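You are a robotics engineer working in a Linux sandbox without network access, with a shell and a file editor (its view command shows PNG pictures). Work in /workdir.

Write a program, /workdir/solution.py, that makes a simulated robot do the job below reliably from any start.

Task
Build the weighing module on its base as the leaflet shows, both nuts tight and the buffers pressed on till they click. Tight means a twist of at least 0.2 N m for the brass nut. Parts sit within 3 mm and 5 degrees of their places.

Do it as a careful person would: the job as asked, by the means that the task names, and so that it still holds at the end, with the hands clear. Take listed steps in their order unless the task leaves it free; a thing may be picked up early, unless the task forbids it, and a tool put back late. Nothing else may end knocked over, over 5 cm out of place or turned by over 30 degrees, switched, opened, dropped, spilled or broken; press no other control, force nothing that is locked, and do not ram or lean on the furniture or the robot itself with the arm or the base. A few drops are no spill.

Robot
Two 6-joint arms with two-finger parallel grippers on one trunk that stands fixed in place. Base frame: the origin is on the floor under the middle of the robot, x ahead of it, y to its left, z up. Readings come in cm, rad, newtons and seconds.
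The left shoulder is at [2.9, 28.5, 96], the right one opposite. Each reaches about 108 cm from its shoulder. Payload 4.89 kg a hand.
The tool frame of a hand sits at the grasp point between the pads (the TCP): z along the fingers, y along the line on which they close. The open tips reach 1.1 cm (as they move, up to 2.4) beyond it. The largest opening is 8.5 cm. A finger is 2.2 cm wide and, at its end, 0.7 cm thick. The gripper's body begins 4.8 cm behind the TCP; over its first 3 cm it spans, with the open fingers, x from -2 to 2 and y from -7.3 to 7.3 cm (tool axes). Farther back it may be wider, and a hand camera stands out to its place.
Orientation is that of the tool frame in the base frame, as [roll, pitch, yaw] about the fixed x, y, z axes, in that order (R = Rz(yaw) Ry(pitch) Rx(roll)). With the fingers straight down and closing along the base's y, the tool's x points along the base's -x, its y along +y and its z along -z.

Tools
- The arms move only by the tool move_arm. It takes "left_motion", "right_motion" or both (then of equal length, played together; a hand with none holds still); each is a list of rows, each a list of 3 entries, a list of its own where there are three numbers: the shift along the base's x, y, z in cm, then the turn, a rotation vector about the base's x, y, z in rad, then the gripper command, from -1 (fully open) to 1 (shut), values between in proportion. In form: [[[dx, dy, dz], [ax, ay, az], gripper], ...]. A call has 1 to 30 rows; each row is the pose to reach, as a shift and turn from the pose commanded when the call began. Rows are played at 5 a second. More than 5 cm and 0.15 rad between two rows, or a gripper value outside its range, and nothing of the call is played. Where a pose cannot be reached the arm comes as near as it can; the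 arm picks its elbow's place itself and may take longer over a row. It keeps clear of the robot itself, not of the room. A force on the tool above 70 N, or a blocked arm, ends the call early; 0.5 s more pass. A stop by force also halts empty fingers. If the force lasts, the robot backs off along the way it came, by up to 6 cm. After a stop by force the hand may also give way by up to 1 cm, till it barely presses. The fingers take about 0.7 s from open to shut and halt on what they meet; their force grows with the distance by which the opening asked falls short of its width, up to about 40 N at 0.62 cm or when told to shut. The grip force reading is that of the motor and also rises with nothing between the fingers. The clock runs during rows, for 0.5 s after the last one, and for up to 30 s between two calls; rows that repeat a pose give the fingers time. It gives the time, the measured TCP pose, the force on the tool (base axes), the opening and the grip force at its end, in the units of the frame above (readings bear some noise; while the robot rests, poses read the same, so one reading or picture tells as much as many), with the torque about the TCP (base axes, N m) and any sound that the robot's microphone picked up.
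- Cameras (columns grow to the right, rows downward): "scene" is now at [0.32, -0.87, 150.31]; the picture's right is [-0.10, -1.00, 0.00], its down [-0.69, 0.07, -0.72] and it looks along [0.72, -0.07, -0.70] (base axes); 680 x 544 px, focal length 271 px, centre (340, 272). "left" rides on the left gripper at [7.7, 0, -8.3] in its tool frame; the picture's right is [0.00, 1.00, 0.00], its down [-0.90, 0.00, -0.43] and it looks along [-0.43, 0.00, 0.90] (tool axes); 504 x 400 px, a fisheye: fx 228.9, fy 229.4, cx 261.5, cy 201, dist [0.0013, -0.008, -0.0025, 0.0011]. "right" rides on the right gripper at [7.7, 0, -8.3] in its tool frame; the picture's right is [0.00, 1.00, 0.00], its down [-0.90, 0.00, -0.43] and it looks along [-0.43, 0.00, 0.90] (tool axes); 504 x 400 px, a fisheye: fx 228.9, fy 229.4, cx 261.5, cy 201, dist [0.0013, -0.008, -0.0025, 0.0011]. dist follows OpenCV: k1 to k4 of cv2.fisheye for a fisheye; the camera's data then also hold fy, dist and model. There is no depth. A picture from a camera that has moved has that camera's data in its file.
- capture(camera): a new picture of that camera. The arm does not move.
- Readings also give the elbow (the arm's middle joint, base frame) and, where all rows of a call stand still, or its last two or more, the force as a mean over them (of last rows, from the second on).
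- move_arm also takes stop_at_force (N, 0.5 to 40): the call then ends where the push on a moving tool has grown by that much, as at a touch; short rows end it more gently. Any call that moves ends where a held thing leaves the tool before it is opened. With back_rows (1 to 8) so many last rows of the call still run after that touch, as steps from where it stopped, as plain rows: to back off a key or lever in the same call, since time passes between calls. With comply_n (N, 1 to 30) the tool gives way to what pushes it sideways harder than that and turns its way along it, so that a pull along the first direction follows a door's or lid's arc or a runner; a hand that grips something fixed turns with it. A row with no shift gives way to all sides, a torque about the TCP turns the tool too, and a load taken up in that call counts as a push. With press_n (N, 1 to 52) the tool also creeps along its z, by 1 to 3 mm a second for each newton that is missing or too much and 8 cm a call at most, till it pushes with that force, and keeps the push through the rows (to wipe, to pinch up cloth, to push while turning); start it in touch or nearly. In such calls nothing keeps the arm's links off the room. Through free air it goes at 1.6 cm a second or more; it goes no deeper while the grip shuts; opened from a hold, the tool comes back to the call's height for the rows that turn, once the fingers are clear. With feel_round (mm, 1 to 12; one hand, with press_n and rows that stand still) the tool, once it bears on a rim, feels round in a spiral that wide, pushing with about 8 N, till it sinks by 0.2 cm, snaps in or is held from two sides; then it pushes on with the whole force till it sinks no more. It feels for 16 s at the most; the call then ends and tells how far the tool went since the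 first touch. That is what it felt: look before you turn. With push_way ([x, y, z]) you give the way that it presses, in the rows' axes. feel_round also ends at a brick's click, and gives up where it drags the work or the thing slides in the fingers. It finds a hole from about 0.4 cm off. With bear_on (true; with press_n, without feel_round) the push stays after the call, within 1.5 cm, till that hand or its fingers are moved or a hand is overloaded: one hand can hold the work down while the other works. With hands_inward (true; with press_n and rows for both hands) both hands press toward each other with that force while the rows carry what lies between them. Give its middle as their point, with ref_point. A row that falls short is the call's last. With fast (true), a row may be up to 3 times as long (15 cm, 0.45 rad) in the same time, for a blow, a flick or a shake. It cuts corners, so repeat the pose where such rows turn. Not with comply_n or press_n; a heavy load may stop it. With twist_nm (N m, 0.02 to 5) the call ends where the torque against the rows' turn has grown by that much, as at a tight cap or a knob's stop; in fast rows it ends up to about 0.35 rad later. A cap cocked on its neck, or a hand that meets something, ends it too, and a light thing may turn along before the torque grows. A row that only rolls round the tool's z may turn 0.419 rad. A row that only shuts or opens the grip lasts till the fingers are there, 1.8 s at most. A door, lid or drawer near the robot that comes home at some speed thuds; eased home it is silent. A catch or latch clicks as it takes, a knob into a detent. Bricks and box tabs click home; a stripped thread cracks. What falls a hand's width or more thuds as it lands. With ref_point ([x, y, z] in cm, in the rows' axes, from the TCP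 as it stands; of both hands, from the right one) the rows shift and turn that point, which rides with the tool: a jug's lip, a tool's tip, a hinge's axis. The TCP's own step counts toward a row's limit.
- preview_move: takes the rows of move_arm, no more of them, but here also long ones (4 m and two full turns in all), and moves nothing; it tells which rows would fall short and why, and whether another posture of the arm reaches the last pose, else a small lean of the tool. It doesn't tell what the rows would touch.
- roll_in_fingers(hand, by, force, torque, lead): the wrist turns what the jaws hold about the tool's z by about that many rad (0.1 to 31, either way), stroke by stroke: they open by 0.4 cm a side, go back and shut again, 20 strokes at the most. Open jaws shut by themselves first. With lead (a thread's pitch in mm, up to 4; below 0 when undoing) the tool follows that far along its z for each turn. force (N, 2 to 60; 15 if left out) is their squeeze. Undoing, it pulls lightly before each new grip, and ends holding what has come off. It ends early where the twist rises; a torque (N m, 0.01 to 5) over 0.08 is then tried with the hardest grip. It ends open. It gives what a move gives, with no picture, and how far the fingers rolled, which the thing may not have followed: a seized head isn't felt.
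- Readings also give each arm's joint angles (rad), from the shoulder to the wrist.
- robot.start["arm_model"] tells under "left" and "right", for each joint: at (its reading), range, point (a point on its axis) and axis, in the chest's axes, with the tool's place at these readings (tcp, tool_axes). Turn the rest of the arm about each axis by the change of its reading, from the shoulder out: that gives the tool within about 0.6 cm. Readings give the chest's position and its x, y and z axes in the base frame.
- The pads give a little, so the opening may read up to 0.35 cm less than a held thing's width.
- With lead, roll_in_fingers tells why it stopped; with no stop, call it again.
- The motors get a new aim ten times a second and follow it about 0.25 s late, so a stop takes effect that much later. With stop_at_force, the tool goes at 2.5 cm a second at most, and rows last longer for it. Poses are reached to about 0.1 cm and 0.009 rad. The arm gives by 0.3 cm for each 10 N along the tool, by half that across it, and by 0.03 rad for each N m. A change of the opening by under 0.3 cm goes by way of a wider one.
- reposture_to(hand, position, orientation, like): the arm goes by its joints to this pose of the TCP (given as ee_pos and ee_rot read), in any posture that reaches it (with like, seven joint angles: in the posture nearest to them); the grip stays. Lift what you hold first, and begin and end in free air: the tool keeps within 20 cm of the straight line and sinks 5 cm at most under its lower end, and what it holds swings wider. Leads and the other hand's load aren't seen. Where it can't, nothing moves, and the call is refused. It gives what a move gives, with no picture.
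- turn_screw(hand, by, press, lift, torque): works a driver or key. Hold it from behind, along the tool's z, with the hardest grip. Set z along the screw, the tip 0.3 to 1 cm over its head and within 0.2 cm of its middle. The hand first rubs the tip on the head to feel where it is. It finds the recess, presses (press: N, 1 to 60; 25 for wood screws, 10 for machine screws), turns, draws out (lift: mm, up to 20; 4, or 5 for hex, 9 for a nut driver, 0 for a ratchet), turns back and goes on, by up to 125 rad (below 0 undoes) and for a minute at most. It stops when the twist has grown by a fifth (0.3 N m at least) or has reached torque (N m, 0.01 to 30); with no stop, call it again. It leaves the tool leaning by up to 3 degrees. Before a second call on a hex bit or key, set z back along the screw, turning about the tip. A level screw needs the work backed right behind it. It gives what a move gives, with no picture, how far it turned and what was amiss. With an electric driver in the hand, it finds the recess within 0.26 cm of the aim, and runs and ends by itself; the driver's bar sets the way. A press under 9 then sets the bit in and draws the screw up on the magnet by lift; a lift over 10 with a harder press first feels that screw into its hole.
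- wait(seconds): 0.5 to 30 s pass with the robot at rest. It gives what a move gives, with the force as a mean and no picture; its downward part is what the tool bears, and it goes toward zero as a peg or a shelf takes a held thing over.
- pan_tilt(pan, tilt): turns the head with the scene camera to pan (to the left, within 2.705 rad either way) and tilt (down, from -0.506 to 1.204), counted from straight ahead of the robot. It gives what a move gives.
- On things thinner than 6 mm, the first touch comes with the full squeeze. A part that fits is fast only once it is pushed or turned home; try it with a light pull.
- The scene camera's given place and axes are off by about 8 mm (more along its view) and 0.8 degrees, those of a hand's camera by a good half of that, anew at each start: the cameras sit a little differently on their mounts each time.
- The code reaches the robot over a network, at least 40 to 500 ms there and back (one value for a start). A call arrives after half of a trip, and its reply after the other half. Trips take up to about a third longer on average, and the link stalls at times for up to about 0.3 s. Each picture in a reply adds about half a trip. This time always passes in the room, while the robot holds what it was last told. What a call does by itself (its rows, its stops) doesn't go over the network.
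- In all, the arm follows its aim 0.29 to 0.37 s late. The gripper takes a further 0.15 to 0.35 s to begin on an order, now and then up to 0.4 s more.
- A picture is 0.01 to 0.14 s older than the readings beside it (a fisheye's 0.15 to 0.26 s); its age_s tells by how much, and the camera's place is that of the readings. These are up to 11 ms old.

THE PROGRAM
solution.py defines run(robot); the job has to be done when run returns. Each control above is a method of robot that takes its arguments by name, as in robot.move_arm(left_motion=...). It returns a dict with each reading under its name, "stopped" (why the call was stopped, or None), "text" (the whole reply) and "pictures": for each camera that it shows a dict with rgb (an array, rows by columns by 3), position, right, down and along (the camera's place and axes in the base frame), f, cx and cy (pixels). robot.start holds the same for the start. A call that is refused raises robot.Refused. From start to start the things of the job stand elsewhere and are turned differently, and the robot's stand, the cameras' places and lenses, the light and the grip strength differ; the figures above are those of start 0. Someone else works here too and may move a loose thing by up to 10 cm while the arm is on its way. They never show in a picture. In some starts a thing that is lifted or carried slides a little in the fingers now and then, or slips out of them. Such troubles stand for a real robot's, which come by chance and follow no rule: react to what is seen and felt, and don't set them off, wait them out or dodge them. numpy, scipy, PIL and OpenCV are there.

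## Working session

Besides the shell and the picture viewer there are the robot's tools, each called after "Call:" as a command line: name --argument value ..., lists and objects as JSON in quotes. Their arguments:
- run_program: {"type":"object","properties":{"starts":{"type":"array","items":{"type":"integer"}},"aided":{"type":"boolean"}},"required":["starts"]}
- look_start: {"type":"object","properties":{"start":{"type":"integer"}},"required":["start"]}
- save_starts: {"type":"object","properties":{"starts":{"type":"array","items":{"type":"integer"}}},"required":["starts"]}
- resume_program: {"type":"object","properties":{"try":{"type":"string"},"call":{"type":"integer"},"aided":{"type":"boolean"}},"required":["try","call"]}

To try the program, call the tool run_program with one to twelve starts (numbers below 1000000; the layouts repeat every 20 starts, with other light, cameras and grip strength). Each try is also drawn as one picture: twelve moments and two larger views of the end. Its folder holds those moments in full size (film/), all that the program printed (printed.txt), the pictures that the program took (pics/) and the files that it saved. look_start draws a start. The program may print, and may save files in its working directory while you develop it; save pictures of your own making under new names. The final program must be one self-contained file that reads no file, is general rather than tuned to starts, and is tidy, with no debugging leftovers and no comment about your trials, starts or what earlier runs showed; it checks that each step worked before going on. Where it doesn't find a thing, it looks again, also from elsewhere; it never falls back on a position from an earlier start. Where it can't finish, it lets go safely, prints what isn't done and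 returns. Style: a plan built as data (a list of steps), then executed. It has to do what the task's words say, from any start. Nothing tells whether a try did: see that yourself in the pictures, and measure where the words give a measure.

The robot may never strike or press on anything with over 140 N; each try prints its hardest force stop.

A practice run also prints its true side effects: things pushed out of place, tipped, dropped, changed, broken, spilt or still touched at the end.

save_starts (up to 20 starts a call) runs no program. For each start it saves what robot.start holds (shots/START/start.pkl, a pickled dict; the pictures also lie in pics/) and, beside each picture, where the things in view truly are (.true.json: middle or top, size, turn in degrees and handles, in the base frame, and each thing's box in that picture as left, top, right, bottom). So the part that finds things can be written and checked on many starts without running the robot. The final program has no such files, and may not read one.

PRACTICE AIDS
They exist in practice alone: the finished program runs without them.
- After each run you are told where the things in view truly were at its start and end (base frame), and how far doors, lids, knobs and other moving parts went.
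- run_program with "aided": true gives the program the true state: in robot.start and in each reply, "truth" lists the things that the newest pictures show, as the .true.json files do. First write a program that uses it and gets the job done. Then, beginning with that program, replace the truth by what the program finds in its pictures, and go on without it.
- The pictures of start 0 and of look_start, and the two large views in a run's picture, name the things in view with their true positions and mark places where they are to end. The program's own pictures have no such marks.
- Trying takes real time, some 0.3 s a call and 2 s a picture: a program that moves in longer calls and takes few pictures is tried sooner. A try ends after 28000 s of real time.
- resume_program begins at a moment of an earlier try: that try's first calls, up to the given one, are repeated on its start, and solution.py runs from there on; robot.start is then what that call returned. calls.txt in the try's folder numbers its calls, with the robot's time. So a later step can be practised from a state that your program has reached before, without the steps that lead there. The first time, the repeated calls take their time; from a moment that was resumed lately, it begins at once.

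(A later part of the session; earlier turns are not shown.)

```bash
cd /workdir/dev; wc -l p*.py; cat p1_geom.py p2_parts.py
```

```text
  188 p1_geom.py
  177 p2_parts.py
  345 p3_vision.py
  137 p4_arm.py
  151 p5_bench.py
  229 p6_plan.py
  452 p7_job.py
    7 p8_run.py
 1686 total
import contextlib
import copy
import functools
import itertools
import math
from dataclasses import dataclass

import cv2
import numpy as np
from scipy.spatial.transform import Rotation

# ----------------------------------------------------------------------------
# Frames (4 x 4 matrices, lengths in cm)
# ----------------------------------------------------------------------------


def frame(shift=(0, 0, 0), turn=(0, 0, 0)):
    """A pose from a shift and a rotation vector."""
    pose = np.eye(4)
    pose[:3, :3] = cv2.Rodrigues(np.array(turn, float))[0]
    pose[:3, 3] = shift
    return pose


def flat(x, y, z, yaw=0.0):
    return frame((x, y, z), (0, 0, yaw))


def inverse(pose):
    out = np.eye(4)
    out[:3, :3] = pose[:3, :3].T
    out[:3, 3] = -pose[:3, :3].T @ pose[:3, 3]
    return out


def apply(pose, points):
    return np.asarray(points, float) @ pose[:3, :3].T + pose[:3, 3]


def shifted(pose, dx=0.0, dy=0.0, dz=0.0):
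    return frame((dx, dy, dz)) @ pose


def about(pivot, change, pose):
    """The pose after a change that is given in the pivot's frame."""
    return pivot @ change @ inverse(pivot) @ pose


def turn_between(a, b):
    return Rotation.from_matrix(b[:3, :3] @ a[:3, :3].T).as_rotvec()


def blend(a, b, share):
    """The pose that lies that share of the way from a to b."""
    pose = frame(turn=share * turn_between(a, b)) @ a
    pose[:3, 3] = a[:3, 3] + share * (b[:3, 3] - a[:3, 3])
    return pose


def yaw_of(pose):
    return math.atan2(pose[1, 0] - pose[0, 1], pose[0, 0] + pose[1, 1])


def tilt_of(pose):
    return math.acos(np.clip(pose[2, 2], -1, 1))


def wrap(angle, period=2 * math.pi):
    return (angle + period / 2) % period - period / 2


def norm(vector):
    return float(np.linalg.norm(vector))


FINGERS_DOWN = frame(turn=(0, math.pi, 0))


def tool_pose(point, yaw=0.0, lean=0.0):
    """Fingers down at `point`, swung away from the hand's camera by `lean`."""
    return flat(*point, yaw) @ frame(turn=(0, -lean, 0)) @ FINGERS_DOWN


# ----------------------------------------------------------------------------
# Shapes: solids that hide things, and edges that show in a picture
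# ----------------------------------------------------------------------------


class Shape:
    STEP = 0.16

    def __init__(self):
        self.boxes, self.rounds = [], []
        self.points, self.tangents = np.zeros((0, 3)), np.zeros((0, 3))

    def _add(self, points, tangents):
        self.points = np.vstack([self.points, points])
        self.tangents = np.vstack([self.tangents, tangents])
        return self

    def line(self, a, b, step=STEP):
        a, b = np.array(a, float), np.array(b, float)
        length = norm(b - a)
        along = np.linspace(0.15, length - 0.15, max(2, int(length / step))) / length
        return self._add(a + along[:, None] * (b - a), np.tile((b - a) / length, (len(along), 1)))

    def loop(self, corners, z, step=STEP):
        for a, b in zip(corners, corners[1:] + corners[:1]):
            self.line((*a, z), (*b, z), step)
        return self

    def prism(self, corners, z0, z1, step=STEP):
        for corner in corners:
            self.line((*corner, z0), (*corner, z1), step)
        return self.loop(corners, z0, step).loop(corners, z1, step)

    def circle(self, x, y, z, r):
        a = np.linspace(0, 2 * math.pi, max(20, int(50 * r)), endpoint=False)
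        c, s, o = np.cos(a), np.sin(a), np.zeros_like(a)
        return self._add(np.c_[x + r * c, y + r * s, z + o], np.c_[-s, c, o])

    def box(self, x0, x1, y0, y1, z0, z1):
        self.boxes.append((np.array([x0, y0, z0], float), np.array([x1, y1, z1], float)))
        return self

    def round(self, x, y, z0, z1, r0, r1=None):
        self.rounds.append((x, y, z0, z1, r0, r0 if r1 is None else r1))
        return self

    def edges(self, eye):
        """Points and tangents of the fixed edges and of the outlines seen from `eye`."""
        points, tangents = [self.points], [self.tangents]
        for x, y, z0, z1, r0, r1 in self.rounds:
            away = math.hypot(eye[0] - x, eye[1] - y)
            cosine = (r0 + (r1 - r0) * (eye[2] - z0) / (z1 - z0)) / max(away, 1e-6)
            if abs(cosine) > 0.7 or z1 - z0 < 0.4:
                continue
            along = np.linspace(0.1, 0.9, 10)[:, None]
            for side in (-1, 1):
                a = math.atan2(eye[1] - y, eye[0] - x) + side * math.acos(cosine)
                foot = np.array([x + r0 * math.cos(a), y + r0 * math.sin(a), z0])
                top = np.array([x + r1 * math.cos(a), y + r1 * math.sin(a), z1])
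                points.append(foot + along * (top - foot))
                tangents.append(np.tile((top - foot) / norm(top - foot), (len(along), 1)))
        return np.vstack(points), np.vstack(tangents)

    def hides(self, eye, points, grow=-0.02):
        """Which of the points lie behind a solid, seen from `eye`."""
        way = points - eye
        way[np.abs(way) < 1e-9] = 1e-9
        hidden = np.zeros(len(points), bool)
        for low, high in self.boxes:
            a, b = (low - grow - eye) / way, (high + grow - eye) / way
            enter, leave = np.minimum(a, b).max(1), np.maximum(a, b).min(1)
            hidden |= (enter < leave) & (enter < 1) & (leave > 0)
        for x, y, z0, z1, r0, r1 in self.rounds:
            off = eye[:2] - (x, y)
            square = (way[:, :2] ** 2).sum(1)
            middle = -(way[:, :2] @ off) / square
            spread = middle ** 2 - (off @ off - (min(r0, r1) + grow) ** 2) / square
            half = np.sqrt(np.maximum(spread, 0))
            a, b = (z0 - grow - eye[2]) / way[:, 2], (z1 + grow - eye[2]) / way[:, 2]
            enter = np.maximum(middle - half, np.minimum(a, b))
            leave = np.minimum(middle + half, np.maximum(a, b))
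            hidden |= (enter < leave) & (enter < 1) & (leave > 0)
        return hidden

    def shelters(self, points, margin):
        """Which of the points lie in or under a solid, or within `margin` of that."""
        inside = np.zeros(len(points), bool)
        for low, high in self.boxes:
            inside |= (points < high + margin).all(1) & (points[:, :2] > low[:2] - margin).all(1)
        for x, y, _, z1, r0, r1 in self.rounds:
            near = np.hypot(points[:, 0] - x, points[:, 1] - y) < max(r0, r1) + margin
            inside |= near & (points[:, 2] < z1 + margin)
        return inside

    def bounds(self):
        corners = [corner for box in self.boxes for corner in box]
        for x, y, z0, z1, r0, r1 in self.rounds:
            corners += [(x - max(r0, r1), y - max(r0, r1), z0), (x + max(r0, r1), y + max(r0, r1), z1)]
        return np.min(corners, 0), np.max(corners, 0)


def rectangle(half_x, half_y):
    return [(-half_x, -half_y), (half_x, -half_y), (half_x, half_y), (-half_x, half_y)]


# ----------------------------------------------------------------------------
# The parts. Each has its foot at z = 0 and its length along x.
# ----------------------------------------------------------------------------

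PIN, HOLE = 0.3, 0.34
PLATE = 1.4    # height of the base's top face
CORNERS = [(x, y) for x in (5.0, -5.0) for y in (4.5, -4.5)]


@dataclass(frozen=True)
class Grip:
    """A place to hold a part: the pads lie along `yaw`, `width` apart, their tips at height `z`."""
    x: float
    y: float
    z: float
    yaw: float
    width: float
    cost: float = 0.0
    for_fitting: bool = True    # near enough to the holes to push the part home


def grips_all_round(z, width):
    return [Grip(0, 0, z, yaw, width) for yaw in np.arange(0, math.pi - 0.01, math.pi / 10)]


@dataclass(eq=False)
class Kind:
    name: str
    colour: str
    shape: Shape
    period: float                                # turn about z that changes nothing; 0 if round
    grips: list
    outline: Shape = None                        # the solid that shows in the kind's colour
    holes: tuple = (0, 0, 0)                     # midway between the holes that take the pins
    falls: tuple = ()                            # the tilts at which a round part rests when it has fallen
    upright: "Kind" = None                       # for a slab that lies on its side, what it is when it stands
    foot_side: int = 0                           # and toward which side in y its foot then faces

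    def __post_init__(self):
        self.outline, self.upright = self.outline or self.shape, self.upright or self
        self.low, self.high = self.shape.bounds()
        self.middle = (self.low + self.high) / 2
        self.radius = norm(self.high[:2])

    def depth(self, tilt):
        """How far a round part, so tilted, reaches below its middle."""
        return max(r * math.sin(tilt) + (self.middle[2] - z) * math.cos(tilt)
                   for _, _, z0, z1, r0, r1 in self.shape.rounds for z, r in ((z0, r0), (z1, r1)))

    def resting(self, tilt):
        """The part's pose when it rests at that tilt, its middle over the origin."""
        return frame((0, 0, self.depth(tilt)), (0, tilt, 0)) @ frame(-self.middle) if tilt else np.eye(4)


def slab(half_x, half_y, z0, z1, step=Shape.STEP):
    return Shape().prism(rectangle(half_x, half_y), z0, z1, step).box(-half_x, half_x, -half_y, half_y, z0, z1)


def base_kind():
    shape = slab(10.5, 6.5, 0.4, PLATE, 0.3)
    shape.round(-7.2, 0, PLATE, 5.5, PIN).round(-5.0, 0, PLATE, 3.9, PIN).round(3.2, 0, PLATE, 2.3, 0.65)
    return Kind("base", "slate", shape, 2 * math.pi, [], slab(10.5, 6.5, 0.4, PLATE, 0.3))


def spacer_kind():
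    shape = slab(2.2, 1.5, 0, 1.0).circle(-1.1, 0, 1.0, HOLE).circle(1.1, 0, 1.0, HOLE)
    return Kind("spacer block", "blue", shape, math.pi, [Grip(0, 0, 0.18, 0, 3.0), Grip(0, 0, 0.18, math.pi / 2, 4.4, 0.3)])


def cell_kind():
    shape = Shape().loop(rectangle(6.7, 1.5), 2.2).box(-6.7, 6.7, -1.5, 1.5, 0, 2.2)
    shape.circle(-5.2, 0, 2.2, HOLE).circle(-3.0, 0, 2.2, HOLE).loop(rectangle(1.6, 1.2), 2.35)
    shape.round(3.0, 0, 2.2, 3.7, PIN).round(5.2, 0, 2.2, 5.1, PIN)
    top = Shape().loop(rectangle(6.7, 1.5), 2.2).box(-6.7, 6.7, -1.5, 1.5, 2.19, 2.2)
    grips = [Grip(x, 0, 0.3, 0, 3.0, abs(x) / 2, x <= 0) for x in (0, -1.5, 1.5)]
    return Kind("load cell", "steel", shape, 2 * math.pi, grips, top, (-4.1, 0, 0))


def nut_kind():
    shape = Shape().round(0, 0, 0.55, 1.6, 1.325).round(0, 0, 0, 0.39, 0.6)
    shape.circle(0, 0, 0.55, 1.325).circle(0, 0, 1.6, 1.325).circle(0, 0, 1.6, 0.32).circle(0, 0, 0, 0.6).circle(0, 0, 0, 0.32)
    return Kind("brass nut", "brass", shape, 0, grips_all_round(0.35, 2.65), falls=(0.65, math.pi / 2, math.pi))


def carrier_kind():
    half = [(-5.8, -5.4), (-4.2, -5.4), (-4.2, -1.5), (4.2, -1.5), (4.2, -5.4), (5.8, -5.4)]
    corners = half + [(-x, -y) for x, y in half]
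    shape, outline = Shape(), Shape()
    for body in (shape, outline):
        body.prism(corners, 0, 1.0, 0.22).box(-5.8, 5.8, -1.5, 1.5, 0, 1.0)
        body.box(-5.8, -4.2, -5.4, 5.4, 0, 1.0).box(4.2, 5.8, -5.4, 5.4, 0, 1.0)
    for x in (-2.2, 0, 2.2):
        shape.circle(x, 0, 1.0, HOLE)
    for x, y in CORNERS:
        shape.round(x, y, 1.0, 1.9, PIN)
    by_arms = [Grip(x, y * 0.65, 0.18, math.pi / 2, 1.6, 2.0, False) for x, y in CORNERS]
    return Kind("pan carrier", "red", shape, math.pi, [Grip(0, 0, 0.18, 0, 3.0)] + by_arms, outline)


def buffer_kind():
    shape = Shape().round(0, 0, 0, 2.1, 0.89).round(0, 0, 2.1, 3.1, 0.54, 0.21)
    shape.circle(0, 0, 0, 0.89).circle(0, 0, 2.1, 0.89).circle(0, 0, 3.1, 0.21)
    return Kind("pan buffer", "black", shape, 0, grips_all_round(0.5, 1.78), falls=(math.pi / 2,))


def pan_kind():
    shape = Shape().loop(rectangle(7, 6), 2.0, 0.3).loop(rectangle(6.7, 5.7), 2.0, 0.3).box(-7, 7, -6, 6, 0, 0.5)
    for side in (-1, 1):
        shape.box(*sorted((6.7 * side, 7 * side)), -6, 6, 0, 2.0).box(-7, 7, *sorted((5.7 * side, 6 * side)), 0, 2.0)
    for x, y in CORNERS:
        shape.circle(x, y, 0.5, 0.58)
    rim = Shape().loop(rectangle(7, 6), 2.0, 0.3).box(-7, 7, -6, 6, 1.99, 2.0)
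    by_walls = [Grip(0, y, 0.72, 0, 0.3) for y in (-5.85, 5.85)] + [Grip(x, 0, 0.72, math.pi / 2, 0.3, 0.2) for x in (-6.85, 6.85)]
    return Kind("weighing pan", "steel", shape, math.pi, by_walls, rim)


def spacer_on_side():
    return Kind(SPACER.name, SPACER.colour, slab(2.2, 0.5, 0, 3.0), math.pi, [Grip(0, 0, 1.8, 0, 1.0)], upright=SPACER, foot_side=1)


def cell_on_side(side):
    shape = Shape().loop(rectangle(6.7, 1.1), 3.0).box(-6.7, 6.7, -1.1, 1.1, 0, 3.0)
    for x, end in ((3.0, 2.6), (5.2, 4.0)):
        shape.box(x - 0.27, x + 0.27, *sorted((-1.1 * side, -end * side)), 1.45, 1.55)
        for flank in (x - PIN, x + PIN):
            shape.line((flank, -1.2 * side, 1.5), (flank, -end * side, 1.5), 0.1)
    face = Shape().loop(rectangle(6.7, 1.1), 3.0).box(-6.7, 6.7, -1.1, 1.1, 2.99, 3.0)
    grips = [Grip(0, -0.07 * side, 1.8, 0, 2.35), Grip(-2.9, 0, 1.8, 0, 2.2, 1.0)]
    return Kind(CELL.name, CELL.colour, shape, 2 * math.pi, grips, face, upright=CELL, foot_side=side)


BASE, SPACER, CELL, NUT = base_kind(), spacer_kind(), cell_kind(), nut_kind()
CARRIER, BUFFER, PAN = carrier_kind(), buffer_kind(), pan_kind()
LOOSE_KINDS = (PAN, CELL, CARRIER, SPACER, NUT, BUFFER)
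ON_SIDE = (spacer_on_side(), cell_on_side(1), cell_on_side(-1))


@dataclass(eq=False)
class Part:
    kind: Kind
    pose: np.ndarray
    score: float = 1.0

    @property
    def centre(self):
        return apply(self.pose, self.kind.middle)

    @property
    def fallen(self):
        return tilt_of(self.pose) > 0.4 and self.kind.period == 0


def distance(a, b):
    return math.hypot(a[0] - b[0], a[1] - b[1])


# ----------------------------------------------------------------------------
# The gripper, in the tool frame
# ----------------------------------------------------------------------------

FULL_OPENING = 8.5


def tip_reach(opening):
    """How far the fingertips reach beyond the TCP; they swing on an arc."""
    return 0.95 * math.sqrt(5.7 ** 2 - (opening / 2 - 0.55) ** 2) - 3.01


def finger_shape(opening):
    tip, shape = tip_reach(opening), Shape()
    for side in (-1, 1):
        for half_x, y0, y1, z0, z1 in ((1.1, 0, 0.75, 3.75, 0), (0.8, 0.7, 1.5, 4, 0.8), (1.9, 0.2, 2.6, 7, 3.2)):
            span = sorted((side * (opening / 2 + y0), side * (opening / 2 + y1)))
            shape.box(-half_x, half_x, *span, tip - z0, tip - z1)
    return shape
```

```bash
cd /workdir/dev; cat p3_vision.py
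```

```text
# ----------------------------------------------------------------------------
# Pictures
# ----------------------------------------------------------------------------


def ramp(value, low, high):
    return np.clip((value - low) / (high - low), 0, 1)


def sample(image, pixels, mode=cv2.INTER_LINEAR):
    pixels = pixels.astype(np.float32)
    if pixels.ndim == 2:
        return sample(image, pixels[:, None], mode)[:, 0]
    return cv2.remap(image, pixels[..., 0], pixels[..., 1], mode, borderMode=cv2.BORDER_REPLICATE)


def picture_pose(picture):
    axes = np.stack([picture["right"], picture["down"], picture["along"]], 1)
    return frame(picture["position"], Rotation.from_matrix(axes).as_rotvec())


class Camera:
    """A hand's camera: its given mount, the correction of that mount, and the bench's hue in it."""

    def __init__(self, picture, tool):
        self.mount, self.count = np.eye(4), 0
        self.correction = np.eye(4)
        self.hue = None
        self.note_mount(picture, tool)

    def note_mount(self, picture, tool):
        """Average the given mount over the pictures, as each reading bears some noise."""
        self.count += 1
        self.mount = blend(self.mount, inverse(tool) @ picture_pose(picture), 1 / self.count)


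class View:
    """A fisheye picture, its colours divided by that of the bench."""

    LAST_CLEAR_ROW = 288

    def __init__(self, picture, camera, opening, bench_points):
        self.lens, self.camera, self.fingers = picture, camera, finger_shape(opening)
        self.given = picture_pose(picture)
        self.tool = self.given @ inverse(camera.mount)
        rgb = cv2.GaussianBlur(np.asarray(picture["rgb"], np.float32), (0, 0), 0.6)
        self.image = rgb / self._bench_colour(rgb, bench_points)
        logs = np.log(cv2.GaussianBlur(self.image, (0, 0), 0.6) + 0.05)
        self.redness, self.blueness = logs[..., 0] - logs[..., 1], logs[..., 2] - logs[..., 1]
        self.lightness = logs.mean(2)
        self.maps = {}

    def _bench_colour(self, rgb, bench_points):
        colours = sample(rgb, self.pixels(bench_points[self.shows(bench_points)].reshape(-1, 3))) + 1
        hues = np.log(colours[:, [0, 2]] / colours[:, 1:2])
        hue = np.median(hues, 0) if self.camera.hue is None else self.camera.hue
        alike = np.ones(len(hues), bool)
        for width in (0.09, 0.06, 0.04):
            near = np.linalg.norm(hues - hue, axis=1) < width
            if near.sum() >= 10:
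                alike, hue = near, np.median(hues[near], 0)
        self.camera.hue = hue
        return (np.median(colours[alike, 1]) * np.exp([hue[0], 0, hue[1]])).astype(np.float32)

    @property
    def pose(self):
        return self.given @ self.camera.correction

    def project(self, points):
        """Pixels of points that are given in the camera's frame."""
        x, y, z = points[..., 0], points[..., 1], points[..., 2]
        off_axis = np.hypot(x, y) + 1e-9
        angle = np.arctan2(off_axis, z)
        k, a2 = self.lens["dist"], angle * angle
        scale = angle * (1 + a2 * (k[0] + a2 * (k[1] + a2 * (k[2] + a2 * k[3])))) / off_axis
        return np.stack([self.lens["cx"] + self.lens["f"] * scale * x, self.lens["cy"] + self.lens["fy"] * scale * y], -1)

    def pixels(self, points):
        return self.project(apply(inverse(self.pose), points))

    def shows(self, points, others=()):
        """Which points are in the picture and behind neither the fingers nor the other parts."""
        u, v = self.pixels(points).T
        clear = (v > 5) & (v < self.LAST_CLEAR_ROW) & (np.hypot(u - self.lens["cx"], v - self.lens["cy"]) < 232)
        for shape, pose, grow in [(self.fingers, self.tool, 0.12)] + [(p.kind.shape, p.pose, -0.02) for p in others]:
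            into = inverse(pose)
            clear &= ~shape.hides(apply(into, self.pose[:3, 3]), apply(into, points), grow)
        return clear

    def tint(self, colour):
        """For each pixel, from 0 to 1, how much it is of that colour."""
        if colour not in self.maps:
            red, blue, light = self.redness, self.blueness, self.lightness
            pale = (1 - ramp(np.abs(red - blue), 0.3, 0.55)) * (1 - ramp(red - 0.1, 0.25, 0.5))
            self.maps[colour] = {
                "bench": lambda: (1 - ramp(np.hypot(red, blue), 0.05, 0.1)) * ramp(light, -0.9, -0.65),
                "blue": lambda: ramp(blue - red, 0.3, 0.7),
                "red": lambda: ramp(red + 0.5 * blue, 0.3, 0.7) * ramp(red - blue, 0.2, 0.4),
                "brass": lambda: ramp(0.3 * red - blue, 0.15, 0.6) * (1 - ramp(red + 0.7 * blue, 0.2, 0.5)),
                "black": lambda: ramp(-light, 0.6, 1.1) * pale,
                "steel": lambda: ramp(red + 0.3 * blue, 0.03, 0.1) * pale * ramp(light, -1.15, -0.85),
                "slate": lambda: ramp(blue, 0.04, 0.13) * ramp(-light, 0.1, 0.35) * pale,
            }[colour]().astype(np.float32)
        return self.maps[colour]


# ----------------------------------------------------------------------------
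# Fitting a part's edges to pictures
# ----------------------------------------------------------------------------


@dataclass
class Edges:
    """Edge points of a part as one picture would show them."""
    points: np.ndarray
    pixels: np.ndarray
    normals: np.ndarray     # across the edge in the picture; outward on the outline
    outer: np.ndarray
    share: float            # of the part's edge points, those that nothing else hides


def expected_edges(view, shape, pose, others):
    to_camera = inverse(view.pose) @ pose
    eye = inverse(to_camera)[:3, 3]
    points, tangents = shape.edges(eye)
    front = ~shape.hides(eye, points)
    points, tangents = points[front], tangents[front]
    shown = view.shows(apply(pose, points), others)
    points, tangents = points[shown], tangents[shown]
    side = np.cross(points - eye, tangents)
    side *= 0.04 / (np.linalg.norm(side, axis=1, keepdims=True) + 1e-9)
    this, that = (shape.hides(eye, eye + 3 * (points + way - eye), 0) for way in (side, -side))
    side[this] *= -1
    pixels = view.project(apply(to_camera, points))
    along = view.project(apply(to_camera, points + 0.05 * tangents)) - pixels
    normals = along[:, ::-1] * (-1, 1) / (np.linalg.norm(along, axis=1, keepdims=True) + 1e-9)
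    normals[((view.project(apply(to_camera, points + side)) - pixels) * normals).sum(1) < 0] *= -1
    return Edges(points, pixels, normals, this != that, shown.mean() if len(shown) else 0.0)


def find_steps(image, edges, reach, falling):
    """Across each edge point: where the picture changes most within `reach` pixels, and how strongly."""
    steps = np.arange(-reach - 1, reach + 1.01, 0.5)
    line = edges.pixels[:, None] + steps[None, :, None] * edges.normals[:, None]
    beside = (edges.normals[:, ::-1] * (-1, 1))[:, None]
    profile = sum(sample(image, line + k * beside, cv2.INTER_CUBIC) for k in (-0.8, 0, 0.8)) / 3
    change = profile[:, :-2] - profile[:, 2:]
    if not falling:
        change = np.linalg.norm(change, axis=2) / np.sqrt(profile[:, 1:-1].mean(2) + 0.1)
    before, here, after = change[:, :-2], change[:, 1:-1], change[:, 2:]
    steps = steps[2:-2]
    peaks = np.where((here >= before) & (here >= after), here, 0) * np.exp(-0.5 * (steps / reach) ** 2)
    rows, best = np.arange(len(peaks)), peaks.argmax(1)
    before, here, after = before[rows, best], here[rows, best], after[rows, best]
    offset = steps[best] + 0.25 * (before - after) / np.minimum(before - 2 * here + after, -1e-6)
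    return offset, np.where(peaks[rows, best] > 0, here, 0)


def crowded(edges):
    """Inner edge points that run too close beside another edge to be told from it."""
    apart = edges.pixels[None] - edges.pixels[:, None]
    across = np.abs((apart * edges.normals[:, None]).sum(2))
    close = (across > 0.7) & (across < 2.6) & (np.linalg.norm(apart, axis=2) < 4)
    return (close & (np.abs(edges.normals @ edges.normals.T) > 0.95)).any(1) & ~edges.outer


def match_edges(view, kind, pose, others, reach, by_colour):
    """The part's edge points, where the picture has them, their normals and their weights."""
    edges = expected_edges(view, kind.outline if by_colour or kind is BASE else kind.shape, pose, others)
    if len(edges.points) < 4:
        return np.zeros((0, 3)), np.zeros((0, 2)), np.zeros((0, 2)), np.zeros(0)
    offset, strength = find_steps(view.tint(kind.colour) if by_colour else view.image, edges, reach, by_colour)
    weight = ramp(strength, 0.05, 0.2) if by_colour else ramp(strength, 0.025, 0.1)
    use = edges.outer if by_colour or kind in (BASE, BUFFER) else ~crowded(edges)
    found = edges.pixels + offset[:, None] * edges.normals
    return edges.points[use], found[use], edges.normals[use], weight[use]


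COARSE = ((9, True), (6, True), (3.5, True), (2, False), (1.5, False))
FINE = ((3, False), (2, False), (1.5, False), (1.5, False))


def fit(views, kind, arrange, spread, stages, others=()):
    """Parameters x, within about `spread` of zero, for which the kind's edges match the views.

    arrange(x) gives the part's pose; it may also adjust the cameras.
    """
    x, prior = np.zeros(len(spread)), np.diag(1 / np.square(spread))
    for reach, by_colour in stages:
        pose = arrange(x)
        matches = [match_edges(view, kind, pose, others, reach, by_colour) for view in views]
        weight = np.concatenate([match[3] for match in matches])

        def misfit(x):
            pose = arrange(x)
            return np.concatenate([((view.project(apply(inverse(view.pose) @ pose, points)) - found) * normals).sum(1)
                                   for view, (points, found, normals, _) in zip(views, matches)])

        error = misfit(x)
        slope = np.stack([(misfit(x + 1e-5 * unit) - error) / 1e-5 for unit in np.eye(len(x))], 1)
        step = np.zeros(len(x))
        for width in (1.0, 0.5, 0.3, 0.3):
            trust = (weight / (1 + ((error + slope @ step) / (width * reach)) ** 2))[:, None] * slope
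            step = -np.linalg.solve(trust.T @ slope + prior, trust.T @ error + prior @ x)
        x = x + step
    return arrange(x)


def agreement(view, kind, pose, others=()):
    """From 0 to 1, how well the picture bears out the part at that pose; and the share of it in sight."""
    edges = expected_edges(view, kind.outline, pose, others)
    if edges.outer.sum() < 8:
        return 0.0, 0.0
    pixels, normals = edges.pixels[edges.outer], edges.normals[edges.outer]
    tint = view.tint(kind.colour)
    colour = np.clip(sample(tint, pixels - 2.2 * normals) - 0.7 * sample(tint, pixels + 2.2 * normals), 0, 1).mean()
    points, found, _, weight = match_edges(view, kind, pose, others, 2.5, False)
    off = np.linalg.norm(found - view.pixels(apply(pose, points)), axis=1)
    edge = (weight * np.exp(-0.5 * (off / 0.9) ** 2)).sum() / max(len(off), 1)
    return math.sqrt(colour * edge), edges.share


def ground_around(view, kind, pose, others, ground):
    """The share of the ground's colour just outside the part's outline."""
    edges = expected_edges(view, kind.shape, pose, others)
    scale = view.lens["f"] / norm(pose[:3, 3] - view.pose[:3, 3])
    around = (edges.pixels + (2 + 0.5 * scale) * edges.normals)[edges.outer]
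    return float(sample(view.tint(ground), around).mean()) if len(around) else 0.0


def fit_standing(views, kind, pose, others=(), stages=COARSE, slide=1.0):
    """The pose of a part that may have slid and turned on what it stands on."""
    pivot = frame(apply(pose, kind.middle))
    upright_round = kind.period == 0 and abs(pose[2, 2]) > 0.99
    spread = (slide, slide, 1e-6 if upright_round else 0.2 * slide)
    return fit(views, kind, lambda x: about(pivot, flat(x[0], x[1], 0, x[2]), pose), spread, stages, others)


def fit_free(views, kind, pose, others):
    """The pose of a part that may also sit high or askew."""
    pivot, tilt = frame(apply(pose, kind.middle)), 0.03 if kind.radius > 3 else 0.003
    spread = (0.4, 0.4, 0.4, tilt, tilt, 0.1 if kind.period else 1e-6)
    poses = [fit(views, kind, lambda x: about(pivot, frame(x[:3], x[3:]), pose), spread, stages, others) for stages in (FINE, COARSE)]
    return max(poses, key=lambda pose: sum(agreement(view, kind, pose, others)[0] for view in views))


def fit_held(view, held, width):
    """Where the picture has the part in the fingers, which may have slid or swung between the pads."""
    kind, start = held.kind, view.tool @ held.pose
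    pads = view.tool @ frame((0, 0, tip_reach(width) - 0.8))

    def best(starts, spread, stages):
        poses = [fit([view], kind, lambda x: about(pads, frame(x[:3], x[3:]), pose), spread, each) for pose in starts for each in stages]
        return max(((agreement(view, kind, pose)[0], pose) for pose in poses), key=lambda pair: pair[0])

    firm_score, firm = best([start], (0.3, 0.03, 0.03, 0.003, 0.005, 0.01), (FINE, COARSE))
    slides = [frame((x, 0, z), (0, swing, 0)) for x, z, swing in ((0, 0.6, 0), (0.6, 0.3, 0), (-0.6, 0.3, 0), (0, 0.2, 0.2), (0, 0.2, -0.2))]
    loose_spread = (0.5, 0.03, 0.5, 0.003, 0.2, 0.01)
    score, loose = max(best([firm], loose_spread, [FINE]), best([about(pads, slide, start) for slide in slides], loose_spread, [COARSE + FINE[2:]]),
                       key=lambda pair: pair[0])
    ends = np.array([kind.low, kind.high]) if kind.period else np.array([(0, 0, 0), (0, 0, kind.high[2])])
    slid = np.linalg.norm(apply(loose, ends) - apply(firm, ends), axis=1).max() > 0.25 and score > firm_score + 0.02
    return (loose, score) if slid else (firm, firm_score)


# ----------------------------------------------------------------------------
# Finding parts on the bench
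# ----------------------------------------------------------------------------

GRID = 0.2


def grid_points(x0, x1, y0, y1, z, step):
    x, y = np.meshgrid(np.arange(x0, x1 + 1e-6, step), np.arange(y0, y1 + 1e-6, step), indexing="ij")
    return np.stack([x, y, np.full_like(x, z)], -1)


def footprint_kernel(kind, rest, yaw):
    """Positive over what the part covers from above, negative on a ring round that."""
    half = GRID * math.ceil((norm(kind.high - kind.low) / 2 + 1.0) / GRID)
    points = grid_points(-half, half, -half, half, -1, GRID)
    into = inverse(flat(0, 0, 0, yaw) @ rest)
    inside = kind.outline.hides(apply(into, (0, 0, 1e4)), apply(into, points.reshape(-1, 3)), 0).reshape(points.shape[:2])
    ring = (cv2.distanceTransform(np.uint8(~inside), cv2.DIST_L2, 3) * GRID < 1.0) & ~inside
    return (inside / inside.sum() - 0.8 * ring / ring.sum()).astype(np.float32)


def candidates(view, kind, rest, bench, region, others):
    """Poses at which the picture, laid onto the bench, has a patch of the kind's colour and form."""
    height = apply(rest, np.mean(kind.outline.bounds(), 0))[2]
    points = grid_points(*region, bench + height, GRID)
    shown = view.shows(points.reshape(-1, 3), others).reshape(points.shape[:2])
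    tint = sample(view.tint(kind.colour), view.pixels(points)) * shown.astype(np.float32)
    if tint.max() < 0.5:
        return []
    round_ = kind.period == 0 and abs(rest[2, 2]) > 0.99
    yaws = [0.0] if round_ else np.arange(0, math.pi, math.pi / 18)
    scores = np.stack([cv2.filter2D(tint, -1, footprint_kernel(kind, rest, yaw), borderType=cv2.BORDER_CONSTANT) for yaw in yaws])
    best, found = scores.max(0), []
    while best.max() > 0.35 and len(found) < 8:
        i, j = np.unravel_index(best.argmax(), best.shape)
        found.append(flat(*points[i, j, :2], bench, yaws[scores[:, i, j].argmax()]) @ rest)
        best[np.linalg.norm(points[..., :2] - points[i, j, :2], axis=2) < max(kind.radius, 1.6)] = 0
    return found


def marks_match(view, kind, pose, others):
    """How much of the part's holes and pins the picture has where this pose puts them."""
    points, found, _, weight = match_edges(view, kind, pose, others, 2, False)
    marks = np.linalg.norm(points[:, None] - kind.outline.points, axis=2).min(1, initial=9) > 0.35
    off = np.linalg.norm(found - view.pixels(apply(pose, points)), axis=1)
    return (weight * np.exp(-0.5 * off ** 2))[marks].sum() / max(marks.sum(), 1)


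def rate(view, kind, pose, others):
    """How sure a sighting is, and the share of the part that is in sight. Only its marks tell the load cell's ends apart."""
    score, share = agreement(view, kind, pose, others)
    if kind.upright is CELL:
        score = 0.75 * score + 0.45 * marks_match(view, kind, pose, others)
    return score - 0.05 * (tilt_of(pose) > 0.4), share


def detect(view, kind, level, region, others=(), tilts=(0,), ground="bench"):
    """The parts of a kind that the picture shows resting at one of the tilts, in a region (x0, x1, y0, y1)."""
    parts = []
    for tilt in tilts:
        turns = (0, math.pi) if kind.upright is CELL or 0 < tilt < 3 else (0, math.pi / 2) if kind is PAN else (0,)
        for pose, turn in itertools.product(candidates(view, kind, kind.resting(tilt), level, region, others), turns):
            pose = about(frame(apply(pose, np.mean(kind.outline.bounds(), 0))), flat(0, 0, 0, turn), pose)
            pose = fit_standing([view], kind, pose, others)
            score, share = rate(view, kind, pose, others)
            if score > (0.45 if kind.period else 0.55) and share > 0.6 and ground_around(view, kind, pose, others, ground) > 0.5:
                parts.append(Part(kind, pose, score))
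    return parts


def best_apart(parts):
    """Of parts that would fill the same place, the best seen."""
    kept = []
    for part in sorted(parts, key=lambda part: -part.score):
        if all(distance(part.centre, other.centre) > 1.1 * part.kind.upright.high[1] + 0.5 + 2 * (part.kind.upright is CELL) for other in kept):
            kept.append(part)
    return kept
```

```bash
cd /workdir/dev; cat p4_arm.py p5_bench.py
```

```text
# ----------------------------------------------------------------------------
# An arm
# ----------------------------------------------------------------------------


class Arm:
    ROW_SHIFT, ROW_TURN = 4.0, 0.14
    WRIST_LIMIT = 2.92

    def __init__(self, robot, name):
        self.robot, self.name, self.reply = robot, name, robot.start
        self.aim, self.grip = self.pose, -1.0
        self.held, self.width = None, 0.0    # the part in the fingers, posed in the tool frame, and its width there
        self.sounds = ""
        self.camera = Camera(robot.start["pictures"][name], self.pose)
        model = robot.start["arm_model"][name]
        points, axes = np.array(model["point"]), np.array(model["axis"])

        def link(a, b):
            return norm(np.cross(points[b] - points[a], axes[1]))

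        self.shoulder = points[0] + robot.start["chest position"]
        self.span = link(1, 3) + link(3, 4)
        self.wrist_link = link(4, 6) if link(5, 6) < 1 else abs((points[6] - points[5]) @ axes[5])
        self.hand_length = norm(np.cross(np.array(model["tcp"]) - points[5], axes[5]))
        self.side_step = float((points[5] - points[0]) @ axes[1])

    def read(self, name):
        return self.reply[f"{self.name}_{name}"]

    @property
    def pose(self):
        return frame(self.read("ee_pos"), Rotation.from_euler("xyz", self.read("ee_rot")).as_rotvec())

    @property
    def opening(self):
        return self.read("grip_width")

    @property
    def gripping(self):
        return self.held is not None and self.opening > max(self.width - 0.6, 0.08)

    def posture(self, pose):
        """For a tool pose: the forearm's end, the arm's heading and the wrist's roll."""
        fx, fy, fz = fingers = pose[:3, 2]
        wrist = pose[:3, 3] - self.hand_length * fingers - self.shoulder
        heading = math.atan2(wrist[1], wrist[0]) - math.asin(self.side_step / max(math.hypot(*wrist[:2]), 20))
        c, s = math.cos(heading), math.sin(heading)
        outward = np.array([-fz * c, -fz * s, fx * c + fy * s]) / math.hypot(fz, fx * c + fy * s)
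        forearm = wrist - self.side_step * np.array([-s, c, 0]) - self.wrist_link * outward
        return forearm, heading, math.atan2(pose[:3, 1] @ -outward, pose[:3, 0] @ -outward)

    def wrist_joints(self, pose):
        """The middles of the wrist's housings."""
        forearm, heading, _ = self.posture(pose)
        end = self.shoulder + forearm
        return np.array([end, end + self.side_step * np.array([-math.sin(heading), math.cos(heading), 0]),
                         pose[:3, 3] - self.hand_length * pose[:3, 2]])

    def slack(self, pose):
        """How much farther the arm could stretch."""
        return self.span - norm(self.posture(pose)[0])

    def roll(self, pose):
        return self.posture(pose)[2]

    def reaches(self, pose, slack=0.5):
        forearm, _, roll = self.posture(pose)
        return self.span - norm(forearm) > slack and abs(roll) < self.WRIST_LIMIT

    def within_reach(self, pose, slack=1.0):
        """The pose, drawn in toward the shoulder as far as the arm needs."""
        inward = self.shoulder[:2] - pose[:2, 3]
        while self.slack(pose) < slack:
            pose = shifted(pose, *(0.3 * inward / norm(inward)))
        return pose

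    def unwound(self, pose):
        """A tool pose as position, lean and the yaw that the wrist gets to without passing its stop."""
        axis = np.cross((0, 0, -1), pose[:3, 2])
        lean = axis / (norm(axis) + 1e-12) * math.acos(np.clip(-pose[2, 2], -1, 1))
        yaw = yaw_of(frame(turn=-lean) @ pose @ inverse(FINGERS_DOWN))
        _, heading, roll = self.posture(pose)
        return np.r_[pose[:3, 3], lean, heading + roll + wrap(yaw - heading - roll)]

    def path(self, *poses, step=ROW_SHIFT):
        """The poses of the rows that lead from the first tool pose through the others."""
        rows = []
        for a, b in zip(map(self.unwound, poses), map(self.unwound, poses[1:])):
            turn = math.hypot(norm(b[3:6] - a[3:6]), b[6] - a[6]) * 1.05
            count = math.ceil(max(norm(b[:3] - a[:3]) / step, turn / self.ROW_TURN, 1e-3))
            rows += [frame(p[:3], p[3:6]) @ flat(0, 0, 0, p[6]) @ FINGERS_DOWN for p in np.linspace(a, b, count + 1)[1:]]
        return rows

    def play(self, poses, **options):
        """Go through the poses in as few calls as may be. Tells whether no call was stopped."""
        while poses:
            count = next((k for k, pose in enumerate(poses[:30]) if norm(turn_between(self.aim, pose)) > 2.8), 30)
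            batch, poses = poses[:count], poses[count:]
            rows = [[(pose[:3, 3] - self.aim[:3, 3]).tolist(), turn_between(self.aim, pose).tolist(), self.grip] for pose in batch]
            self.reply = self.robot.move_arm(**{f"{self.name}_motion": rows}, **options)
            self.aim = batch[-1]
            self.sounds += f" {self.reply.get('heard', '')}"
            if self.reply["stopped"]:
                self.aim = self.pose
                return False
            if norm(self.pose[:3, 3] - self.aim[:3, 3]) > 0.4 or norm(turn_between(self.aim, self.pose)) > 0.03:
                self.aim = self.pose
        return True

    def move(self, *goals, step=ROW_SHIFT, **options):
        """A move through free air; where it ends also corrects what the arm is thought to aim at."""
        poses = self.path(self.aim, *goals, step=step)
        arrived = self.play(poses + poses[-1:] * 2, **options)
        self.aim = blend(self.aim, self.pose, 0.5)
        return arrived

    def press(self, force, poses=None, **options):
        """Push along the fingers with that force, standing still or while going through the poses."""
        unstopped = self.play(poses or [self.aim] * 2, press_n=force, **options)
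        self.aim = self.pose
        return unstopped

    def use(self, control, **arguments):
        """Call one of the robot's other controls for this hand."""
        self.reply = getattr(self.robot, control)(hand=self.name, **arguments)
        self.aim = self.pose
        return self.reply

    def work_fingers(self, opening):
        """Open the fingers that wide; 0 shuts them."""
        grip = float(np.clip(1 - 2 * opening / FULL_OPENING, -1, 1))
        if grip != self.grip:
            self.grip = grip
            self.play([self.aim] * 2)


# ----------------------------------------------------------------------------
# What stands on the bench, and where the gripper has room
# ----------------------------------------------------------------------------

WORK_AREA = (58.0, 112.0, -72.0, 34.0)     # the stretch in front of the robot that is searched
USUAL_BENCH_HEIGHT = 74.0                  # a first guess; the base's edges give the true one


def surface_points(shape, step=0.8):
    """Points all over the sides and underside of a shape's solids."""
    boxes = shape.boxes + [(np.array([x - r, y - r, z0]), np.array([x + r, y + r, z1])) for x, y, z0, z1, r, _ in shape.rounds]
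    clouds = []
    for low, high in boxes:
        spans = [np.linspace(a, b, max(2, math.ceil((b - a) / step) + 1)) for a, b in zip(low, high)]
        cloud = np.stack(np.meshgrid(*spans, indexing="ij"), -1).reshape(-1, 3)
        clouds.append(cloud[((cloud == low) | (cloud == high)).sum(1) >= 2])
    return np.vstack(clouds)


HAND_BODY = surface_points(
    Shape().box(-2, 2, -7.3, 7.3, -7.8, -4.8).box(-3.8, 3.8, -6.5, 6.5, -12, -7.8).box(-4, 4, -4, 4, -18, -12)
    .box(-5.5, 5.5, -5.5, 5.5, -30, -18).box(3, 9.7, -2.2, 2.2, -12, -7), 1.3)
WRIST_SIZE = 6.5


@functools.lru_cache(None)
def finger_points(opening):
    return surface_points(finger_shape(opening), 0.6)


@functools.lru_cache(None)
def part_points(kind):
    return surface_points(kind.shape)


class Bench:
    MAP_STEP = 0.5
    MAP_AREA = (45.0, 130.0, -95.0, 50.0)

    def __init__(self):
        self.z = USUAL_BENCH_HEIGHT
        self.loose, self.built = [], {}
        self.lost = set()    # kinds of which one may have fallen
        self.to_edge = self.to_tall = self.to_clutter = None

    @property
    def module(self):
        return list(self.built.values())

    def move_module(self, pose):
        """The base is at this pose now, and all that is built on it has gone along."""
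        change = pose @ inverse(self.built["base"].pose)
        for part in self.module:
            part.pose = change @ part.pose

    def points(self):
        return grid_points(*WORK_AREA, self.z, 1.0).reshape(-1, 3)

    def map_out(self, views):
        """Find the bench's edge, and whatever stands on it that is none of the parts."""
        points = grid_points(*self.MAP_AREA, self.z, self.MAP_STEP)
        bare, other = np.zeros(points.shape[:2], bool), np.zeros(points.shape[:2], bool)
        for view in views:
            shown = view.shows(points.reshape(-1, 3), self.module + self.loose).reshape(bare.shape)
            shown &= np.linalg.norm(points - view.pose[:3, 3], axis=2) < 62
            tint = sample(view.tint("bench"), view.pixels(points))
            bare |= shown & (tint > 0.5)
            other |= shown & (tint < 0.5)
        _, labels = cv2.connectedComponents(cv2.morphologyEx(np.uint8(bare), cv2.MORPH_OPEN, np.ones((3, 3))))
        top = labels == 1 + np.bincount(labels.ravel())[1:].argmax()
        hull = cv2.fillConvexPoly(np.zeros(bare.shape, np.uint8), cv2.convexHull(cv2.findNonZero(np.uint8(top))), 1)
        self.to_edge = cv2.distanceTransform(hull, cv2.DIST_L2, 5) * self.MAP_STEP
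        strange = np.uint8(other & ~bare & (self.to_edge > 1.5))
        clutter = cv2.morphologyEx(strange, cv2.MORPH_OPEN, np.ones((2, 2)))
        clutter.flat[~self.is_apart(points.reshape(-1, 3), 1.5)] = 0
        self.to_clutter = cv2.distanceTransform(1 - clutter, cv2.DIST_L2, 5) * self.MAP_STEP
        tall = cv2.morphologyEx(strange, cv2.MORPH_OPEN, np.ones((5, 5)))
        _, labels, stats, _ = cv2.connectedComponentsWithStats(tall)
        tall = (labels > 0) & (stats[labels, cv2.CC_STAT_AREA] * self.MAP_STEP ** 2 > 220)
        self.to_tall = cv2.distanceTransform(np.uint8(~tall), cv2.DIST_L2, 5) * self.MAP_STEP

    def look_up(self, chart, points):
        cells = np.rint((np.atleast_2d(points)[:, :2] - self.MAP_AREA[::2]) / self.MAP_STEP).astype(int)
        cells = np.clip(cells, 0, np.array(chart.shape) - 1)
        return chart[cells[:, 0], cells[:, 1]]

    def is_apart(self, points, margin, but=()):
        """Which of the points keep `margin` from the module and the loose parts."""
        apart = np.ones(len(points), bool)
        for part in self.module + self.loose:
            size, centre = norm(part.kind.high - part.kind.middle) + margin, part.centre
            near = (np.abs(points[:, :2] - centre[:2]) < size).all(1) & (points[:, 2] < centre[2] + size)
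            if part not in but and near.any():
                apart[near] &= ~part.kind.shape.shelters(apply(inverse(part.pose), points[near]), margin)
        return apart

    def is_free(self, points, margin, but=()):
        """Whether the points keep `margin` from all that stands on the bench."""
        if self.to_tall is not None:
            leaning_back = 0.2 * (points[:, 2] - self.z)
            if (self.look_up(self.to_tall, points - leaning_back[:, None] * (1, 0, 0)) < margin + 0.5).any():
                return False
        return self.is_apart(points, margin, but).all()

    def room(self, arm, tool, opening, but=(), margins=(1.0, 0.5, 0.2)):
        """The first of the margins that the fingers keep from everything; 0 if they keep none, or hand or wrist would touch."""
        fingers, body, wrist = apply(tool, finger_points(round(opening, 1))), apply(tool, HAND_BODY), arm.wrist_joints(tool)
        if fingers[:, 2].min() < self.z + 0.02 or body[:, 2].min() < self.z + 0.8 or wrist[:, 2].min() < self.z + WRIST_SIZE + 4:
            return 0.0
        if not self.is_free(body, 0.6) or not self.is_free(wrist, WRIST_SIZE):
            return 0.0
        return next((margin for margin in margins if self.is_free(fingers, margin, but)), 0.0)

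    def add_sightings(self, view, region):
        """Bring the list of loose parts up to date with a picture of that region."""
        seen, base = [], self.built["base"]
        for kind in LOOSE_KINDS:
            found = detect(view, kind, self.z, region, self.module, (0,) + (kind.falls if kind in self.lost else ()))
            if kind in self.lost:
                lying = [each for each in ON_SIDE if each.upright is kind]
                found += [part for each in lying for part in detect(view, each, self.z, region, self.module)]
                found += [part for each in [kind] + lying
                          for part in detect(view, each, self.z + PLATE, region_about(base.centre, 11), self.module, (0,) + kind.falls, "slate")]
            seen += best_apart([part for part in found if self.could_be(part) and not any(covers(other, part.centre) for other in seen)])
        kept = [part for part in self.loose
                if not any(covers(new, part.centre) or covers(part, new.centre) for new in seen) and not self.is_gone(view, part)]
        self.loose = kept + seen

    def could_be(self, part):
        """Whether there is a place for a loose part so: on the bench beside the base, or on the base beside what is built."""
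        base = self.built["base"]
        foot = part.centre[2] - part.kind.depth(tilt_of(part.pose)) if part.fallen else part.pose[2, 3]
        return covers(base, part.centre) == (foot > self.z + 0.7) and self.is_apart(part.centre[None], 0, [base] + self.loose)[0]

    def is_gone(self, view, part):
        """Whether the picture shows bare bench where the part was."""
        points = part.centre + np.array([[0, 0, 0], [0.5, 0, 0], [-0.5, 0, 0], [0, 0.5, 0], [0, -0.5, 0]])
        return view.shows(points).all() and sample(view.tint("bench"), view.pixels(points)).mean() > 0.6


def covers(part, point):
    """Whether the part takes up that place, seen from above."""
    if part.kind.period == 0:
        return distance(part.centre, point) < part.kind.high[0] + 0.5
    return bool(part.kind.shape.shelters(apply(inverse(part.pose), point)[None] * (1, 1, 0), 0.3)[0])


def region_about(point, half):
    return point[0] - half, point[0] + half, point[1] - half, point[1] + half
```

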